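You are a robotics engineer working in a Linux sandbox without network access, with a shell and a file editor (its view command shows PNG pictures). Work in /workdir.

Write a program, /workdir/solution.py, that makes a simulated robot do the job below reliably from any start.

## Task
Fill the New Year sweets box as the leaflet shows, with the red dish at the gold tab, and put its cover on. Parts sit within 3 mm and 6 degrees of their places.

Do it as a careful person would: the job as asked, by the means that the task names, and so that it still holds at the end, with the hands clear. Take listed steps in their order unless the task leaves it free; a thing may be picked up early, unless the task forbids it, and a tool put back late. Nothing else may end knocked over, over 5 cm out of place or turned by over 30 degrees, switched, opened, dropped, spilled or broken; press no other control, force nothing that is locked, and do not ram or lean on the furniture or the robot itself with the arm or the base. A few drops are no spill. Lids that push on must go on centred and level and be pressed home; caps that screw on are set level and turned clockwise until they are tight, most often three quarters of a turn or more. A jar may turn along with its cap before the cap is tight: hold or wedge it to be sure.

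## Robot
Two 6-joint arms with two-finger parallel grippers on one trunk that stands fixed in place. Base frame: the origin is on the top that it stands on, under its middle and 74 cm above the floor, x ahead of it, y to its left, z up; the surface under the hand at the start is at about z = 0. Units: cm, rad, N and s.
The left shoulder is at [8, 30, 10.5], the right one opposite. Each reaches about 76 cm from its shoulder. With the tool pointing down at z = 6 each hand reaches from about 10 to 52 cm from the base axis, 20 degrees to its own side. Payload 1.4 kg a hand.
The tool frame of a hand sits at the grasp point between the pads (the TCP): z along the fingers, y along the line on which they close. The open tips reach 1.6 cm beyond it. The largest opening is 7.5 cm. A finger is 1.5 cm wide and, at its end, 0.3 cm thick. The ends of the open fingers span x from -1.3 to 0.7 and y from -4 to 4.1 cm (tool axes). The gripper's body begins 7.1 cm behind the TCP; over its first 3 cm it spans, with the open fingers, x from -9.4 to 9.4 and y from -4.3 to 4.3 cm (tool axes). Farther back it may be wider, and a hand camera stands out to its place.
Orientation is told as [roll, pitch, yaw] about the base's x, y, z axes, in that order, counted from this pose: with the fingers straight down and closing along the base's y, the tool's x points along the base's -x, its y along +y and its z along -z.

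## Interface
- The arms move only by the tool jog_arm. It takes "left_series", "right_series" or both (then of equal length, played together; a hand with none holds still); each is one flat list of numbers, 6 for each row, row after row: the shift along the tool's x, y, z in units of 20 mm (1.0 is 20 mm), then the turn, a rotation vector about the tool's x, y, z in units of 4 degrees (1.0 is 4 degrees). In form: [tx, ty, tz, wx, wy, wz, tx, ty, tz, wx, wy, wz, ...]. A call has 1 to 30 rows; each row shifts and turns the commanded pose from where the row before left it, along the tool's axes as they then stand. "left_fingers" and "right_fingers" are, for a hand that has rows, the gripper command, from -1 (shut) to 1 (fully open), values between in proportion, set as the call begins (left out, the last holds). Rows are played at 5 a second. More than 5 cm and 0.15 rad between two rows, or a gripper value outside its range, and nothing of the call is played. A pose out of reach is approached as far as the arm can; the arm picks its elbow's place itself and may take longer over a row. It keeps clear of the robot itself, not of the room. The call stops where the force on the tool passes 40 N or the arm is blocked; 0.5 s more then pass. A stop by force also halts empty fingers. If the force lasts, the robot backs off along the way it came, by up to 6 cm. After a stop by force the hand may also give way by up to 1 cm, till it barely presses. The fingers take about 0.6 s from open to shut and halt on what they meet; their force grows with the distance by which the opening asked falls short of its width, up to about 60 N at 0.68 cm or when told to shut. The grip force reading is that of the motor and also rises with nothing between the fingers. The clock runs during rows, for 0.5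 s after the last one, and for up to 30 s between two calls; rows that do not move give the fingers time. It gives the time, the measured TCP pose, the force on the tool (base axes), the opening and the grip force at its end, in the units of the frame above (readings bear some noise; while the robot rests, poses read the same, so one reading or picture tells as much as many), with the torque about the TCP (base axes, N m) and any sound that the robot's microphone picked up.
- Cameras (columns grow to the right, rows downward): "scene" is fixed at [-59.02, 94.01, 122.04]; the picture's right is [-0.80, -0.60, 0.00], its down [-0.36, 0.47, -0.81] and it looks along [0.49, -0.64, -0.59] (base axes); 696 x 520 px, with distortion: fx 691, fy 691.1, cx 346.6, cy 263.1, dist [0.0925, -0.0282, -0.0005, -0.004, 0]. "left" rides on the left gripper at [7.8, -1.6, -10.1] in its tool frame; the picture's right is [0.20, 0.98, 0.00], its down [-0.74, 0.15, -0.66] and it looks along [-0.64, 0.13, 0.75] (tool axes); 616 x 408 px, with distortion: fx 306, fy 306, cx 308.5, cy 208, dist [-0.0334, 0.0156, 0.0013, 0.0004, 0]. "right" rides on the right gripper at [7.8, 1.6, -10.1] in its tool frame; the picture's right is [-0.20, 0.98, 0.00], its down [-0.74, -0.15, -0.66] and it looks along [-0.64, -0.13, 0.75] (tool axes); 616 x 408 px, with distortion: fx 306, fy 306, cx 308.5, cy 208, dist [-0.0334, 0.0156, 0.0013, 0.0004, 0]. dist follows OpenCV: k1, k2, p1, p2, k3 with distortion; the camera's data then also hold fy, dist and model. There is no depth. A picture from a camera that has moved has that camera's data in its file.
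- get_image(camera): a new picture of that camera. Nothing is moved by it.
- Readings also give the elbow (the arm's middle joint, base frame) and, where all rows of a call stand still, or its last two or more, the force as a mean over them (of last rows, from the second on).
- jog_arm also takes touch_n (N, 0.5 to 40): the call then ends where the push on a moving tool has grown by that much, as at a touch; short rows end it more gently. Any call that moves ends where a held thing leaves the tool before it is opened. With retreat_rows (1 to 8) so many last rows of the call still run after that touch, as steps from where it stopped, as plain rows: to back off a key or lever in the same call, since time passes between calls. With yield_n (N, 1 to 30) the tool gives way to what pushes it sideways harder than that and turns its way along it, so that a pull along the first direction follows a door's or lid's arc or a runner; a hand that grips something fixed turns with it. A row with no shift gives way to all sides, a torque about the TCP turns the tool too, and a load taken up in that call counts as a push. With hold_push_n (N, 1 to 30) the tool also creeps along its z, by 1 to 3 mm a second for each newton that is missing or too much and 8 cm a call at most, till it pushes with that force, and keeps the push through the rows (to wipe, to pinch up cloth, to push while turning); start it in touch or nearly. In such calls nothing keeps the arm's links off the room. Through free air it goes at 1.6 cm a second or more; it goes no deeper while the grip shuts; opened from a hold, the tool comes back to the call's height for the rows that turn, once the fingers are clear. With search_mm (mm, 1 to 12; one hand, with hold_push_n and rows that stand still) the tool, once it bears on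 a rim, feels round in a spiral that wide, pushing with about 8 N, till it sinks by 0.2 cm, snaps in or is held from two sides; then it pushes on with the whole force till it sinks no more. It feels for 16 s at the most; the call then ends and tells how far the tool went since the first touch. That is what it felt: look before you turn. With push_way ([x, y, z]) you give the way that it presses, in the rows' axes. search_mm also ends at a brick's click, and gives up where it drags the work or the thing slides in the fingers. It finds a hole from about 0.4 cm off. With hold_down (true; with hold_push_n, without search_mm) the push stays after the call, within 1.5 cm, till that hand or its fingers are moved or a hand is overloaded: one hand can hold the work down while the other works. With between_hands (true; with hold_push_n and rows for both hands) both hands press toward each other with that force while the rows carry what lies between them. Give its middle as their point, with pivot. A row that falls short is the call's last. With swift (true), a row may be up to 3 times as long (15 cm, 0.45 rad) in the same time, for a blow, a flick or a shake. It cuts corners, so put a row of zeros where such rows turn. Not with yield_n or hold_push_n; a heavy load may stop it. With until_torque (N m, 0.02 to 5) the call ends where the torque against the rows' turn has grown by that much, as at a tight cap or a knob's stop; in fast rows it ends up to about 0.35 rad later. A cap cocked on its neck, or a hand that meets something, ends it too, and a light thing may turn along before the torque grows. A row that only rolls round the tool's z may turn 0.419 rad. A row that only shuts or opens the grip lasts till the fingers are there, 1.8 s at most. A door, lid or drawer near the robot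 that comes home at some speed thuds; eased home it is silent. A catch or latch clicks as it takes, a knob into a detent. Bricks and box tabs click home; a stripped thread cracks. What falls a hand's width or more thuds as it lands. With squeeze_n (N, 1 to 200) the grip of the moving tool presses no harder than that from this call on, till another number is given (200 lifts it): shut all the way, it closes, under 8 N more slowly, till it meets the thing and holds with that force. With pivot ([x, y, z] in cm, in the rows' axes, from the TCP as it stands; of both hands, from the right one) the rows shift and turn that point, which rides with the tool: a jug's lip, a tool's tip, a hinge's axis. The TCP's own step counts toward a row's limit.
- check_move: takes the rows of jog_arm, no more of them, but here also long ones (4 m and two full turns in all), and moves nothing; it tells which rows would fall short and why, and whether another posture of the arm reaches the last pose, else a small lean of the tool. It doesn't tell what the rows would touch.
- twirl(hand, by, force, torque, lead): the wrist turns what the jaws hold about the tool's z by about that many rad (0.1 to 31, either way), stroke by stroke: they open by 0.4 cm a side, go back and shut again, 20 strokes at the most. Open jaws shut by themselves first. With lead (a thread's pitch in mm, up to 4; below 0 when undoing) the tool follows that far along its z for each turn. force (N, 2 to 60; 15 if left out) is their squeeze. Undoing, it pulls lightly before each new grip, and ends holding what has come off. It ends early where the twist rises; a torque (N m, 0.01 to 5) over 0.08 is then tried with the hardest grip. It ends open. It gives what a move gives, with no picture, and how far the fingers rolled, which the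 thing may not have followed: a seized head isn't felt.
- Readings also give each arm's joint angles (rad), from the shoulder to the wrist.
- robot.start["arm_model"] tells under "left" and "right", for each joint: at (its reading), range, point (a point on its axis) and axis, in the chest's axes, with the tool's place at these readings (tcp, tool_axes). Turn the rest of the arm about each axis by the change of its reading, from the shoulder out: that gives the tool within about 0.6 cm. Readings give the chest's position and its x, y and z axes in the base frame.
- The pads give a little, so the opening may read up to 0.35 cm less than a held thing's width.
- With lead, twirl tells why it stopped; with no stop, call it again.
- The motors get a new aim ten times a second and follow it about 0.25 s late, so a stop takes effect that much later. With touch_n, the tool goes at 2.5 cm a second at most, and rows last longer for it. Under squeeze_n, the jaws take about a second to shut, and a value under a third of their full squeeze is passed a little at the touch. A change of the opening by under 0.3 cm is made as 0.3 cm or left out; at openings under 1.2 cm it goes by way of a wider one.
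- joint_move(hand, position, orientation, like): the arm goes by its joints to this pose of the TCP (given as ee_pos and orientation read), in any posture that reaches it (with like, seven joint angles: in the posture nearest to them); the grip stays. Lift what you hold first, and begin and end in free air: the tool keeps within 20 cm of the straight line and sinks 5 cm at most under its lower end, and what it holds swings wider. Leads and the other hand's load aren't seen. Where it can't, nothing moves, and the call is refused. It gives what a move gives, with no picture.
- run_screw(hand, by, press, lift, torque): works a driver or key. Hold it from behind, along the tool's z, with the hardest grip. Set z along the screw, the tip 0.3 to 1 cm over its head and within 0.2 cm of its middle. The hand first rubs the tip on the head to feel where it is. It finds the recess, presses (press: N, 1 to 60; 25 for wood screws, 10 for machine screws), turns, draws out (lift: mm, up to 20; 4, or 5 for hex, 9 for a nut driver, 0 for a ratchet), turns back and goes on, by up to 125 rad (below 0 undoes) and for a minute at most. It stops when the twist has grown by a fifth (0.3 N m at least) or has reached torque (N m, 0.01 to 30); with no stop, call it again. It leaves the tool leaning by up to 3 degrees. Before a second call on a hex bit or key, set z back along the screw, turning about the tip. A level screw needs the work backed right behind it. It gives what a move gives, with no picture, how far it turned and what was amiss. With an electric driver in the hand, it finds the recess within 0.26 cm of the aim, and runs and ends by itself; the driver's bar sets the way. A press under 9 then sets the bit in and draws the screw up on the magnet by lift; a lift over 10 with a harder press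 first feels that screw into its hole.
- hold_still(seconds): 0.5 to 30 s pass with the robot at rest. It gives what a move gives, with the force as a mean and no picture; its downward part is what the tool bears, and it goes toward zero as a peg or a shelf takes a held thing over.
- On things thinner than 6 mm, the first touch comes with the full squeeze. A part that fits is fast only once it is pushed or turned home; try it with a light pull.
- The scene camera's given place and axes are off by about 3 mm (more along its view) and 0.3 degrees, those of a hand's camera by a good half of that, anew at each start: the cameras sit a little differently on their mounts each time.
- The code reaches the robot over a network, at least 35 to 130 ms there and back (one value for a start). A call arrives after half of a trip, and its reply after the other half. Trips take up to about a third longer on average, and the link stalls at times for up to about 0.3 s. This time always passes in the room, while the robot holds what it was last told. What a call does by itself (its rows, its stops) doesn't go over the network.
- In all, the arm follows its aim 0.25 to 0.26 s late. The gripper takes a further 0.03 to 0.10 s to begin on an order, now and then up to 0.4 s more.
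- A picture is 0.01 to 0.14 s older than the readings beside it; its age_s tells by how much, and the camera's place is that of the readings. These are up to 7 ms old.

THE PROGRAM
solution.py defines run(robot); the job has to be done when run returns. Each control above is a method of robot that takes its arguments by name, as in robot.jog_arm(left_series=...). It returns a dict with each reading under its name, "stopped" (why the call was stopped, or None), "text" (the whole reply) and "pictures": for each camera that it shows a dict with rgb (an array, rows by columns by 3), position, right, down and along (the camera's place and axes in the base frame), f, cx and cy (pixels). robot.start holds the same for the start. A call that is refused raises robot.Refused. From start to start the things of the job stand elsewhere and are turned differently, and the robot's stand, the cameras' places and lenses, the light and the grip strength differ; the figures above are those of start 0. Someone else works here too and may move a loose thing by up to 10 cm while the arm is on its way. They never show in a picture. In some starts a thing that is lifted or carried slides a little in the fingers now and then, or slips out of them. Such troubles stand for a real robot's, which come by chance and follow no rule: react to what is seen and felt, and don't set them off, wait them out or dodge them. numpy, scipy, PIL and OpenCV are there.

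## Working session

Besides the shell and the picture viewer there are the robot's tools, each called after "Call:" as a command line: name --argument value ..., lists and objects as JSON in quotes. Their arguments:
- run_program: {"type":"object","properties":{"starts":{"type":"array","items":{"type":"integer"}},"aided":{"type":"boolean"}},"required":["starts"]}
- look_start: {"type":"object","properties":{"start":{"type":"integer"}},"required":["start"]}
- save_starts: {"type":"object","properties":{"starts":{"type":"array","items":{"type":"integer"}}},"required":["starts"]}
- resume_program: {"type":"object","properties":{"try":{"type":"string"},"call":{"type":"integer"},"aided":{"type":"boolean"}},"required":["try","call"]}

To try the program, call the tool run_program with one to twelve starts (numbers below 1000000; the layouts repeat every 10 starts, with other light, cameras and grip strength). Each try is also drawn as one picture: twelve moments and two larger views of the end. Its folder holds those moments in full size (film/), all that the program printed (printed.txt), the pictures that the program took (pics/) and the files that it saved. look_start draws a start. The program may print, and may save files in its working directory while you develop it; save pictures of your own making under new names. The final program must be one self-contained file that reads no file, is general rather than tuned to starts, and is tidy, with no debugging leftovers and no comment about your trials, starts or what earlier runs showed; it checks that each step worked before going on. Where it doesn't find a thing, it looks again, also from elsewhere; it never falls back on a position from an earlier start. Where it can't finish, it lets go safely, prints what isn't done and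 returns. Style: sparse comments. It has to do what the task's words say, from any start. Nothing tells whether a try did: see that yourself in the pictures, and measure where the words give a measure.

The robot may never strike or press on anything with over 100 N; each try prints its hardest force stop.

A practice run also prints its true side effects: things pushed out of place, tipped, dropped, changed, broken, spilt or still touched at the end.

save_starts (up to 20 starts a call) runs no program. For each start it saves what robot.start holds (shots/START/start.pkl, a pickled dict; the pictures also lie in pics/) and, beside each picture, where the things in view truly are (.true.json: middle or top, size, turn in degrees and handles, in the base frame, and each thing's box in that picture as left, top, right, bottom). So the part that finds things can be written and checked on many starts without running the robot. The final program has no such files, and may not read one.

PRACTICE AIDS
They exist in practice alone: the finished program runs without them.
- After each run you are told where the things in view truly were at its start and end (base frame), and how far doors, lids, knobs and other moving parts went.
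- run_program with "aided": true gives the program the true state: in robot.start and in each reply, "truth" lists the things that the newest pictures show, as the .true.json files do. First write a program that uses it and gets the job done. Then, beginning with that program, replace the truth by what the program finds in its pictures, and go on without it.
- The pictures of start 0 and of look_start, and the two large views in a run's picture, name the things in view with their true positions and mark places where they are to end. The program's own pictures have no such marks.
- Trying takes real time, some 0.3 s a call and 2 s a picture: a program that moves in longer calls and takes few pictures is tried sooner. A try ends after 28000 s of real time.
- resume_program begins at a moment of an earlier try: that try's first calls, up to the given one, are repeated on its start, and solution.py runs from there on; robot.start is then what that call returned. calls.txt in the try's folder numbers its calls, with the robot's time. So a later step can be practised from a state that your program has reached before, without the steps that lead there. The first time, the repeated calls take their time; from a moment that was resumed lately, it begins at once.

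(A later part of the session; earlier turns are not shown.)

Call:
run_program --starts '[830110,841221,852332,863443,874554,885665,896776,907887,918998,929109,935247,946353]'

```text
start 830110: the program ran to its end; ended at 475 s after 380 calls; force stops 0; side effects: none; picture: runs/043_start830110/film.png
truly, at the start (base frame, cm): lacquer sweets box middle [29.0, -21.0, 1.5], turned -87.0 degrees; ginger dish middle [29.8, -64.0, 1.6], turned -102.0 degrees; lotus seed dish middle [47.0, -45.7, 1.6], turned 178.0 degrees; coconut dish middle [17.7, -42.3, 1.6], turned -175.0 degrees; melon seed dish middle [46.6, -62.1, 1.6], turned 4.0 degrees; kumquat dish middle [4.6, -59.8, 1.6], turned -125.0 degrees; winter melon dish middle [33.2, -43.4, 1.6], turned -106.0 degrees; peanut dish middle [50.0, -9.0, 2.5], turned -89.0 degrees; sweets box cover middle [28.5, 11.9, 4.2], turned -177.0 degrees
truly, at the end (base frame, cm): lacquer sweets box middle [29.0, -21.0, 1.5], turned -87.0 degrees; ginger dish middle [21.7, -21.4, 2.6], turned 93.0 degrees; lotus seed dish middle [26.2, -28.2, 2.6], turned 154.0 degrees; coconut dish middle [34.3, -28.0, 2.6], turned -148.0 degrees; melon seed dish middle [38.2, -20.6, 2.6], turned -87.0 degrees; kumquat dish middle [33.8, -13.7, 2.6], turned -27.0 degrees; winter melon dish middle [25.5, -14.1, 2.6], turned 33.0 degrees; peanut dish middle [29.9, -21.1, 3.5], turned -93.0 degrees; sweets box cover middle [29.9, -21.0, 5.2], turned 136.0 degrees; leaflet middle [65.2, -28.0, 13.3], turned -90.0 degrees; folded pink t-shirt middle [25.3, 90.7, 5.2], turned -90.0 degrees; folded white t-shirt middle [26.0, 90.7, 3.1], turned -89.0 degrees; folded blue t-shirt middle [24.7, 91.3, 1.0], turned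 -91.0 degrees
Trying the pink part again: it has slid in the fingers.

start 841221: the program ran to its end; ended at 456 s after 371 calls; force stops 0; side effects: none; picture: runs/043_start841221/film.png
truly, at the start (base frame, cm): lacquer sweets box middle [26.9, -24.2, 1.5], turned -92.0 degrees; ginger dish middle [30.6, -61.7, 1.6], turned -86.0 degrees; lotus seed dish middle [45.1, -50.0, 1.6], turned -109.0 degrees; coconut dish middle [20.7, -46.0, 1.6], turned -95.0 degrees; melon seed dish middle [48.2, -69.8, 1.6], turned 66.0 degrees; kumquat dish middle [14.1, -59.9, 1.6], turned 5.0 degrees; winter melon dish middle [31.1, -45.8, 1.6], turned -91.0 degrees; peanut dish middle [48.8, -4.1, 2.5], turned -74.0 degrees; sweets box cover middle [42.0, 17.3, 4.2], turned -6.0 degrees
truly, at the end (base frame, cm): lacquer sweets box middle [26.9, -24.2, 1.5], turned -92.0 degrees; ginger dish middle [19.6, -24.1, 2.6], turned 89.0 degrees; lotus seed dish middle [23.5, -31.2, 2.6], turned 149.0 degrees; coconut dish middle [31.7, -31.5, 2.6], turned -151.0 degrees; melon seed dish middle [36.1, -24.6, 2.6], turned -92.0 degrees; kumquat dish middle [32.2, -17.3, 2.6], turned -31.0 degrees; winter melon dish middle [23.8, -17.1, 2.6], turned 28.0 degrees; peanut dish middle [27.8, -24.2, 3.5], turned -87.0 degrees; sweets box cover middle [27.8, -24.3, 5.2], turned -41.0 degrees; leaflet middle [65.9, -26.4, 13.3], turned -92.0 degrees; folded pink t-shirt middle [25.3, 90.7, 5.2], turned -90.0 degrees; folded white t-shirt middle [26.0, 90.7, 3.1], turned -89.0 degrees; folded blue t-shirt middle [24.7, 91.3, 1.0], turned -91.0 degrees

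start 852332: the program ran to its end; ended at 445 s after 372 calls; force stops 0; side effects: none; picture: runs/043_start852332/film.png
truly, at the start (base frame, cm): lacquer sweets box middle [26.2, -24.2, 1.5], turned -90.0 degrees; ginger dish middle [28.9, -62.8, 1.6], turned 76.0 degrees; lotus seed dish middle [51.2, -55.6, 1.6], turned -16.0 degrees; coconut dish middle [7.1, -50.7, 1.6], turned -115.0 degrees; melon seed dish middle [55.6, -70.9, 1.6], turned -70.0 degrees; kumquat dish middle [7.1, -65.7, 1.6], turned -98.0 degrees; winter melon dish middle [35.3, -45.7, 1.6], turned -80.0 degrees; peanut dish middle [48.9, -14.8, 2.5], turned -88.0 degrees; sweets box cover middle [35.3, 10.8, 4.2], turned 175.0 degrees
truly, at the end (base frame, cm): lacquer sweets box middle [26.2, -24.2, 1.5], turned -90.0 degrees; ginger dish middle [18.9, -24.2, 2.6], turned 90.0 degrees; lotus seed dish middle [23.1, -31.5, 2.6], turned 151.0 degrees; coconut dish middle [31.3, -31.4, 2.6], turned -149.0 degrees; melon seed dish middle [35.4, -24.1, 2.6], turned -89.0 degrees; kumquat dish middle [31.2, -17.0, 2.6], turned -30.0 degrees; winter melon dish middle [22.9, -17.1, 2.6], turned 30.0 degrees; peanut dish middle [27.1, -24.2, 3.5], turned -83.0 degrees; sweets box cover middle [27.0, -24.2, 5.2], turned 138.0 degrees; leaflet middle [65.9, -25.0, 13.3], turned -90.0 degrees; folded pink t-shirt middle [25.3, 90.7, 5.2], turned -90.0 degrees; folded white t-shirt middle [26.0, 90.7, 3.1], turned -89.0 degrees; folded blue t-shirt middle [24.7, 91.3, 1.0], turned -91.0 degrees

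start 863443: the program ran to its end; ended at 454 s after 364 calls; force stops 0; side effects: none; picture: runs/043_start863443/film.png
truly, at the start (base frame, cm): lacquer sweets box middle [29.1, -21.5, 1.5], turned -88.0 degrees; ginger dish middle [31.1, -72.0, 1.6], turned 84.0 degrees; lotus seed dish middle [45.9, -47.5, 1.6], turned -104.0 degrees; coconut dish middle [10.6, -46.8, 1.6], turned 34.0 degrees; melon seed dish middle [60.5, -60.1, 1.6], turned 11.0 degrees; kumquat dish middle [8.1, -65.8, 1.6], turned 144.0 degrees; winter melon dish middle [31.4, -52.1, 1.6], turned -83.0 degrees; peanut dish middle [49.9, -10.9, 2.5], turned -87.0 degrees; sweets box cover middle [36.0, 12.7, 4.2], turned 72.0 degrees; leaflet middle [65.7, -26.6, 13.3], turned -90.0 degrees
truly, at the end (base frame, cm): lacquer sweets box middle [29.1, -21.5, 1.5], turned -88.0 degrees; ginger dish middle [21.8, -21.8, 2.6], turned 92.0 degrees; lotus seed dish middle [26.2, -28.9, 2.6], turned 153.0 degrees; coconut dish middle [34.3, -28.5, 2.6], turned -148.0 degrees; melon seed dish middle [38.3, -21.2, 2.6], turned -88.0 degrees; kumquat dish middle [33.9, -14.2, 2.6], turned -28.0 degrees; winter melon dish middle [25.6, -14.5, 2.6], turned 32.0 degrees; peanut dish middle [30.0, -21.6, 3.5], turned -89.0 degrees; sweets box cover middle [30.0, -21.6, 5.2], turned 37.0 degrees; leaflet middle [65.7, -26.6, 13.3], turned -90.0 degrees; folded pink t-shirt middle [25.3, 90.7, 5.2], turned -90.0 degrees; folded white t-shirt middle [26.0, 90.7, 3.1], turned -89.0 degrees; folded blue t-shirt middle [24.7, 91.3, 1.0], turned -91.0 degrees

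start 874554: the program ran to its end; ended at 441 s after 342 calls; force stops 0; side effects: none; picture: runs/043_start874554/film.png
truly, at the start (base frame, cm): lacquer sweets box middle [29.7, -23.9, 1.5], turned -178.0 degrees; ginger dish middle [30.3, -64.0, 1.6], turned -89.0 degrees; lotus seed dish middle [46.0, -49.6, 1.6], turned -109.0 degrees; coconut dish middle [17.8, -52.4, 1.6], turned 11.0 degrees; melon seed dish middle [50.6, -64.3, 1.6], turned -156.0 degrees; kumquat dish middle [14.7, -64.8, 1.6], turned -152.0 degrees; winter melon dish middle [34.5, -50.7, 1.6], turned -88.0 degrees; peanut dish middle [50.3, -14.0, 2.5], turned -86.0 degrees; sweets box cover middle [39.3, 10.4, 4.2], turned -71.0 degrees
truly, at the end (base frame, cm): lacquer sweets box middle [29.7, -23.9, 1.5], turned -178.0 degrees; ginger dish middle [29.5, -16.4, 2.6], turned 2.0 degrees; lotus seed dish middle [22.5, -21.0, 2.6], turned 62.0 degrees; coconut dish middle [22.8, -29.2, 2.6], turned 122.0 degrees; melon seed dish middle [30.0, -33.0, 2.6], turned -178.0 degrees; kumquat dish middle [36.9, -28.7, 2.6], turned -118.0 degrees; winter melon dish middle [36.7, -20.3, 2.6], turned -58.0 degrees; peanut dish middle [29.7, -24.9, 3.5], turned -92.0 degrees; sweets box cover middle [29.8, -24.9, 5.2], turned -112.0 degrees; leaflet middle [66.2, -28.8, 13.3], turned -90.0 degrees; folded pink t-shirt middle [25.3, 90.7, 5.2], turned -90.0 degrees; folded white t-shirt middle [26.0, 90.7, 3.1], turned -89.0 degrees; folded blue t-shirt middle [24.7, 91.3, 1.0], turned -91.0 degrees

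start 885665: the program ran to its end; ended at 453 s after 363 calls; force stops 0; side effects: none; picture: runs/043_start885665/film.png
truly, at the start (base frame, cm): lacquer sweets box middle [29.1, -25.0, 1.5], turned -86.0 degrees; ginger dish middle [29.8, -63.4, 1.6], turned -84.0 degrees; lotus seed dish middle [42.2, -48.6, 1.6], turned -86.0 degrees; coconut dish middle [20.0, -47.0, 1.6], turned -87.0 degrees; melon seed dish middle [47.3, -72.9, 1.6], turned 23.0 degrees; kumquat dish middle [15.4, -62.9, 1.6], turned -131.0 degrees; winter melon dish middle [30.2, -47.2, 1.6], turned -92.0 degrees; peanut dish middle [50.0, -18.0, 2.5], turned -92.0 degrees; sweets box cover middle [36.3, 12.1, 4.2], turned -67.0 degrees
truly, at the end (base frame, cm): lacquer sweets box middle [29.1, -25.0, 1.5], turned -86.0 degrees; ginger dish middle [21.7, -25.6, 2.6], turned 94.0 degrees; lotus seed dish middle [26.2, -32.4, 2.6], turned 154.0 degrees; coconut dish middle [34.5, -32.0, 2.6], turned -146.0 degrees; melon seed dish middle [38.2, -24.6, 2.6], turned -87.0 degrees; kumquat dish middle [33.7, -17.6, 2.6], turned -26.0 degrees; winter melon dish middle [25.4, -18.2, 2.6], turned 34.0 degrees; peanut dish middle [30.0, -25.1, 3.5], turned -94.0 degrees; sweets box cover middle [29.9, -25.0, 5.2], turned -104.0 degrees; leaflet middle [65.7, -27.8, 13.3], turned -90.0 degrees; folded pink t-shirt middle [25.3, 90.7, 5.2], turned -90.0 degrees; folded white t-shirt middle [26.0, 90.7, 3.1], turned -89.0 degrees; folded blue t-shirt middle [24.7, 91.3, 1.0], turned -91.0 degrees

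start 896776: the program ran to its end; ended at 536 s after 428 calls; force stops 0; side effects: none; picture: runs/043_start896776/film.png
truly, at the start (base frame, cm): lacquer sweets box middle [27.9, -20.6, 1.5], turned -84.0 degrees; ginger dish middle [26.9, -67.1, 1.6], turned 134.0 degrees; lotus seed dish middle [44.9, -49.2, 1.6], turned 70.0 degrees; coconut dish middle [10.6, -47.2, 1.6], turned 38.0 degrees; melon seed dish middle [57.7, -63.8, 1.6], turned -33.0 degrees; kumquat dish middle [6.2, -61.8, 1.6], turned -177.0 degrees; winter melon dish middle [31.8, -52.0, 1.6], turned -89.0 degrees; peanut dish middle [49.5, -12.2, 2.5], turned -82.0 degrees; sweets box cover middle [38.4, 16.2, 4.2], turned 102.0 degrees
truly, at the end (base frame, cm): lacquer sweets box middle [27.8, -20.6, 1.5], turned -84.0 degrees; ginger dish middle [20.5, -21.4, 2.6], turned 97.0 degrees; lotus seed dish middle [25.3, -28.0, 2.6], turned 156.0 degrees; coconut dish middle [33.7, -27.2, 2.6], turned -144.0 degrees; melon seed dish middle [37.0, -19.6, 2.6], turned -85.0 degrees; kumquat dish middle [32.1, -13.0, 2.6], turned -24.0 degrees; winter melon dish middle [23.9, -13.9, 2.6], turned 36.0 degrees; peanut dish middle [28.7, -20.5, 3.5], turned -88.0 degrees; sweets box cover middle [28.7, -20.6, 5.2], turned 77.0 degrees; leaflet middle [65.9, -23.3, 13.3], turned -91.0 degrees; folded pink t-shirt middle [25.3, 90.7, 5.2], turned -90.0 degrees; folded white t-shirt middle [26.0, 90.7, 3.1], turned -89.0 degrees; folded blue t-shirt middle [24.7, 91.3, 1.0], turned -91.0 degrees
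Trying the pink part again: it has slipped out of the fingers.

start 907887: the program ran to its end; ended at 405 s after 340 calls; force stops 0; side effects: none; picture: runs/043_start907887/film.png
truly, at the start (base frame, cm): lacquer sweets box middle [30.3, -24.3, 1.5], turned -91.0 degrees; ginger dish middle [22.9, -74.8, 1.6], turned -14.0 degrees; lotus seed dish middle [45.2, -47.2, 1.6], turned -91.0 degrees; coconut dish middle [20.3, -46.0, 1.6], turned -99.0 degrees; melon seed dish middle [41.5, -64.5, 1.6], turned -88.0 degrees; kumquat dish middle [11.4, -60.4, 1.6], turned -19.0 degrees; winter melon dish middle [31.0, -50.1, 1.6], turned -91.0 degrees; peanut dish middle [50.3, -12.8, 2.5], turned -93.0 degrees; sweets box cover middle [38.3, 9.4, 4.2], turned -82.0 degrees
truly, at the end (base frame, cm): lacquer sweets box middle [30.3, -24.3, 1.5], turned -91.0 degrees; ginger dish middle [22.9, -24.2, 2.6], turned 89.0 degrees; lotus seed dish middle [26.9, -31.4, 2.6], turned 149.0 degrees; coconut dish middle [35.3, -31.6, 2.6], turned -151.0 degrees; melon seed dish middle [39.5, -24.4, 2.6], turned -91.0 degrees; kumquat dish middle [35.4, -17.2, 2.6], turned -31.0 degrees; winter melon dish middle [27.1, -17.1, 2.6], turned 29.0 degrees; peanut dish middle [31.1, -24.4, 3.5], turned -90.0 degrees; sweets box cover middle [31.1, -24.4, 5.2], turned -118.0 degrees; leaflet middle [66.0, -23.6, 13.3], turned -90.0 degrees; folded pink t-shirt middle [25.3, 90.7, 5.2], turned -90.0 degrees; folded white t-shirt middle [26.0, 90.7, 3.1], turned -89.0 degrees; folded blue t-shirt middle [24.7, 91.3, 1.0], turned -91.0 degrees
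Trying the purple part again: it is not in sight.

start 918998: the program ran to its end; ended at 473 s after 389 calls; force stops 0; side effects: none; picture: runs/043_start918998/film.png
truly, at the start (base frame, cm): lacquer sweets box middle [26.1, -22.7, 1.5], turned 179.0 degrees; ginger dish middle [28.9, -63.1, 1.6], turned -75.0 degrees; lotus seed dish middle [48.7, -45.9, 1.6], turned 72.0 degrees; coconut dish middle [15.6, -48.3, 1.6], turned -98.0 degrees; melon seed dish middle [44.2, -65.6, 1.6], turned 77.0 degrees; kumquat dish middle [11.2, -67.9, 1.6], turned 42.0 degrees; winter melon dish middle [30.7, -45.6, 1.6], turned -68.0 degrees; peanut dish middle [49.5, -14.1, 2.5], turned -92.0 degrees; sweets box cover middle [41.9, 15.9, 4.2], turned -117.0 degrees; leaflet middle [65.7, -26.3, 13.3], turned -90.0 degrees
truly, at the end (base frame, cm): lacquer sweets box middle [26.1, -22.8, 1.5], turned 179.0 degrees; ginger dish middle [26.2, -15.5, 2.6], turned -1.0 degrees; lotus seed dish middle [18.9, -19.5, 2.6], turned 59.0 degrees; coconut dish middle [18.8, -27.8, 2.6], turned 119.0 degrees; melon seed dish middle [25.9, -32.0, 2.6], turned 179.0 degrees; kumquat dish middle [33.1, -28.1, 2.6], turned -121.0 degrees; winter melon dish middle [33.2, -19.7, 2.6], turned -61.0 degrees; peanut dish middle [26.0, -23.8, 3.5], turned -92.0 degrees; sweets box cover middle [26.0, -23.8, 5.2], turned -144.0 degrees; leaflet middle [65.7, -26.3, 13.3], turned -90.0 degrees; folded pink t-shirt middle [25.3, 90.7, 5.2], turned -90.0 degrees; folded white t-shirt middle [26.0, 90.7, 3.1], turned -89.0 degrees; folded blue t-shirt middle [24.7, 91.3, 1.0], turned -91.0 degrees

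start 929109: the program ran to its end; ended at 404 s after 304 calls; force stops 0; side effects: none; picture: runs/043_start929109/film.png
truly, at the start (base frame, cm): lacquer sweets box middle [27.5, -21.4, 1.5], turned -89.0 degrees; ginger dish middle [30.6, -63.4, 1.6], turned -85.0 degrees; lotus seed dish middle [46.8, -45.7, 1.6], turned 81.0 degrees; coconut dish middle [17.7, -43.2, 1.6], turned 30.0 degrees; melon seed dish middle [44.5, -60.6, 1.6], turned -176.0 degrees; kumquat dish middle [12.8, -64.8, 1.6], turned -23.0 degrees; winter melon dish middle [33.4, -46.3, 1.6], turned -89.0 degrees; peanut dish middle [49.1, -15.3, 2.5], turned -83.0 degrees; sweets box cover middle [36.7, 12.7, 4.2], turned -175.0 degrees
truly, at the end (base frame, cm): lacquer sweets box middle [27.5, -21.4, 1.5], turned -89.0 degrees; ginger dish middle [20.1, -21.6, 2.6], turned 91.0 degrees; lotus seed dish middle [24.4, -28.7, 2.6], turned 151.0 degrees; coconut dish middle [32.6, -28.6, 2.6], turned -149.0 degrees; melon seed dish middle [36.7, -21.3, 2.6], turned -89.0 degrees; kumquat dish middle [32.3, -14.2, 2.6], turned -29.0 degrees; winter melon dish middle [24.1, -14.4, 2.6], turned 31.0 degrees; peanut dish middle [28.5, -21.5, 3.5], turned -82.0 degrees; sweets box cover middle [28.3, -21.5, 5.2], turned 154.0 degrees; leaflet middle [66.0, -19.7, 13.3], turned -90.0 degrees; folded pink t-shirt middle [25.3, 90.7, 5.2], turned -90.0 degrees; folded white t-shirt middle [26.0, 90.7, 3.1], turned -89.0 degrees; folded blue t-shirt middle [24.7, 91.3, 1.0], turned -91.0 degrees

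start 935247: the program ran to its end; ended at 401 s after 331 calls; force stops 0; side effects: none; picture: runs/043_start935247/film.png
truly, at the start (base frame, cm): lacquer sweets box middle [30.3, -24.3, 1.5], turned -91.0 degrees; ginger dish middle [22.9, -74.8, 1.6], turned -14.0 degrees; lotus seed dish middle [45.2, -47.2, 1.6], turned -91.0 degrees; coconut dish middle [20.3, -46.0, 1.6], turned -99.0 degrees; melon seed dish middle [41.5, -64.5, 1.6], turned -88.0 degrees; kumquat dish middle [11.4, -60.4, 1.6], turned -19.0 degrees; winter melon dish middle [31.0, -50.1, 1.6], turned -91.0 degrees; peanut dish middle [50.3, -12.8, 2.5], turned -93.0 degrees; sweets box cover middle [38.3, 9.4, 4.2], turned -82.0 degrees
truly, at the end (base frame, cm): lacquer sweets box middle [30.3, -24.3, 1.5], turned -91.0 degrees; ginger dish middle [23.0, -24.3, 2.6], turned 89.0 degrees; lotus seed dish middle [26.9, -31.5, 2.6], turned 149.0 degrees; coconut dish middle [35.2, -31.6, 2.6], turned -151.0 degrees; melon seed dish middle [39.5, -24.5, 2.6], turned -91.0 degrees; kumquat dish middle [35.4, -17.3, 2.6], turned -31.0 degrees; winter melon dish middle [27.2, -17.2, 2.6], turned 29.0 degrees; peanut dish middle [31.2, -24.4, 3.5], turned -99.0 degrees; sweets box cover middle [31.2, -24.4, 5.2], turned -124.0 degrees; leaflet middle [66.0, -23.6, 13.3], turned -90.0 degrees; folded pink t-shirt middle [25.3, 90.7, 5.2], turned -90.0 degrees; folded white t-shirt middle [26.0, 90.7, 3.1], turned -89.0 degrees; folded blue t-shirt middle [24.7, 91.3, 1.0], turned -91.0 degrees

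start 946353: the program ran to its end; ended at 437 s after 346 calls; force stops 0; side effects: none; picture: runs/043_start946353/film.png
truly, at the start (base frame, cm): lacquer sweets box middle [29.1, -21.5, 1.5], turned -88.0 degrees; ginger dish middle [31.1, -72.0, 1.6], turned 84.0 degrees; lotus seed dish middle [45.9, -47.5, 1.6], turned -104.0 degrees; coconut dish middle [10.6, -46.8, 1.6], turned 34.0 degrees; melon seed dish middle [60.5, -60.1, 1.6], turned 11.0 degrees; kumquat dish middle [8.1, -65.8, 1.6], turned 144.0 degrees; winter melon dish middle [31.4, -52.1, 1.6], turned -83.0 degrees; peanut dish middle [49.9, -10.9, 2.5], turned -87.0 degrees; sweets box cover middle [36.0, 12.7, 4.2], turned 72.0 degrees; leaflet middle [65.7, -26.6, 13.3], turned -90.0 degrees
truly, at the end (base frame, cm): lacquer sweets box middle [29.1, -21.5, 1.5], turned -88.0 degrees; ginger dish middle [21.7, -21.7, 2.6], turned 92.0 degrees; lotus seed dish middle [26.1, -28.7, 2.6], turned 152.0 degrees; coconut dish middle [34.3, -28.6, 2.6], turned -148.0 degrees; melon seed dish middle [38.2, -21.2, 2.6], turned -88.0 degrees; kumquat dish middle [33.8, -14.3, 2.6], turned -28.0 degrees; winter melon dish middle [25.6, -14.5, 2.6], turned 32.0 degrees; peanut dish middle [29.9, -21.5, 3.5], turned -94.0 degrees; sweets box cover middle [30.1, -21.4, 5.2], turned 39.0 degrees; leaflet middle [65.7, -26.6, 13.3], turned -90.0 degrees; folded pink t-shirt middle [25.3, 90.7, 5.2], turned -90.0 degrees; folded white t-shirt middle [26.0, 90.7, 3.1], turned -89.0 degrees; folded blue t-shirt middle [24.7, 91.3, 1.0], turned -91.0 degrees
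Trying the green part again: it has slipped out of the fingers.
```

```bash
cd /workdir && cat check2.py; ls runs/043_start907887 | head; cat > rows043.txt <<'EOF'
830110 29.0 -21.0 -87 21.7 -21.4 93 26.2 -28.2 154 34.3 -28.0 -148 38.2 -20.6 -87 33.8 -13.7 -27 25.5 -14.1 33 29.9 -21.1 29.9 -21.0
841221 26.9 -24.2 -92 19.6 -24.1 89 23.5 -31.2 149 31.7 -31.5 -151 36.1 -24.6 -92 32.2 -17.3 -31 23.8 -17.1 28 27.8 -24.2 27.8 -24.3
852332 26.2 -24.2 -90 18.9 -24.2 90 23.1 -31.5 151 31.3 -31.4 -149 35.4 -24.1 -89 31.2 -17.0 -30 22.9 -17.1 30 27.1 -24.2 27.0 -24.2
863443 29.1 -21.5 -88 21.8 -21.8 92 26.2 -28.9 153 34.3 -28.5 -148 38.3 -21.2 -88 33.9 -14.2 -28 25.6 -14.5 32 30.0 -21.6 30.0 -21.6
874554 29.7 -23.9 -178 29.5 -16.4 2 22.5 -21.0 62 22.8 -29.2 122 30.0 -33.0 -178 36.9 -28.7 -118 36.7 -20.3 -58 29.7 -24.9 29.8 -24.9
885665 29.1 -25.0 -86 21.7 -25.6 94 26.2 -32.4 154 34.5 -32.0 -146 38.2 -24.6 -87 33.7 -17.6 -26 25.4 -18.2 34 30.0 -25.1 29.9 -25.0
896776 27.8 -20.6 -84 20.5 -21.4 97 25.3 -28.0 156 33.7 -27.2 -144 37.0 -19.6 -85 32.1 -13.0 -24 23.9 -13.9 36 28.7 -20.5 28.7 -20.6
907887 30.3 -24.3 -91 22.9 -24.2 89 26.9 -31.4 149 35.3 -31.6 -151 39.5 -24.4 -91 35.4 -17.2 -31 27.1 -17.1 29 31.1 -24.4 31.1 -24.4
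918998 26.1 -22.8 179 26.2 -15.5 -1 18.9 -19.5 59 18.8 -27.8 119 25.9 -32.0 179 33.1 -28.1 -121 33.2 -19.7 -61 26.0 -23.8 26.0 -23.8
929109 27.5 -21.4 -89 20.1 -21.6 91 24.4 -28.7 151 32.6 -28.6 -149 36.7 -21.3 -89 32.3 -14.2 -29 24.1 -14.4 31 28.5 -21.5 28.3 -21.5
935247 30.3 -24.3 -91 23.0 -24.3 89 26.9 -31.5 149 35.2 -31.6 -151 39.5 -24.5 -91 35.4 -17.3 -31 27.2 -17.2 29 31.2 -24.4 31.2 -24.4
946353 29.1 -21.5 -88 21.7 -21.7 92 26.1 -28.7 152 34.3 -28.6 -148 38.2 -21.2 -88 33.8 -14.3 -28 25.6 -14.5 32 29.9 -21.5 30.1 -21.4
EOF
python3 check2.py < rows043.txt
```

```text
"""rows: start, then x y yaw of box, six dishes (ginger, lotus, coconut, melon, kumquat, winter), x y of peanut and cover"""
import sys,numpy as np
for line in sys.stdin:
    s,*v=map(float,line.split());v=np.array(v)
    a=np.radians(v[2]-90);c=v[:2]-.9*np.array([np.cos(a),np.sin(a)]);out=[]
    for k in range(6):
        b=a+k*np.pi/3;p=v[3+3*k:6+3*k];out.append(f"{np.linalg.norm(p[:2]-c-8.25*np.array([np.cos(b),np.sin(b)]))*10:.1f}/{(p[2]+90-np.degrees(b)+180)%360-180:.0f}")
    print(int(s),*out,*[f"{np.linalg.norm(v[i:i+2]-c)*10:.1f}" for i in (21,23)])
calls.txt
film
film.png
pics
printed.txt
solution.py
830110 0.4/0 1.1/1 1.6/-1 1.0/0 1.8/0 1.2/0 1.5 0.5
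841221 1.6/1 0.8/1 0.3/1 1.0/0 0.7/1 2.0/0 0.3 0.7
852332 0.5/0 2.0/1 0.9/1 1.1/1 0.6/0 0.9/0 0.0 1.0
863443 0.6/0 1.6/1 0.8/0 0.6/0 0.3/0 0.4/0 1.3 1.3
874554 1.6/0 0.9/0 0.7/0 0.5/0 1.2/0 1.3/0 1.1 1.2
885665 1.1/0 1.9/0 2.5/0 2.4/-1 1.2/0 1.0/-0 1.6 1.2
896776 0.3/1 0.6/0 1.6/0 1.1/-1 0.6/0 0.9/-0 0.1 0.9
907887 0.6/0 0.5/0 1.2/0 0.8/0 0.7/0 1.0/0 1.3 1.3
918998 0.6/0 1.2/0 1.2/0 0.7/0 1.6/0 1.0/0 1.3 1.3
929109 0.9/0 1.0/0 1.5/0 0.8/0 1.0/0 1.0/0 1.5 1.5
935247 1.4/0 1.2/0 0.7/0 0.7/0 0.7/0 1.0/0 0.8 0.8
946353 0.8/0 0.6/0 1.5/0 0.5/0 1.4/0 0.4/0 1.0 1.2
```

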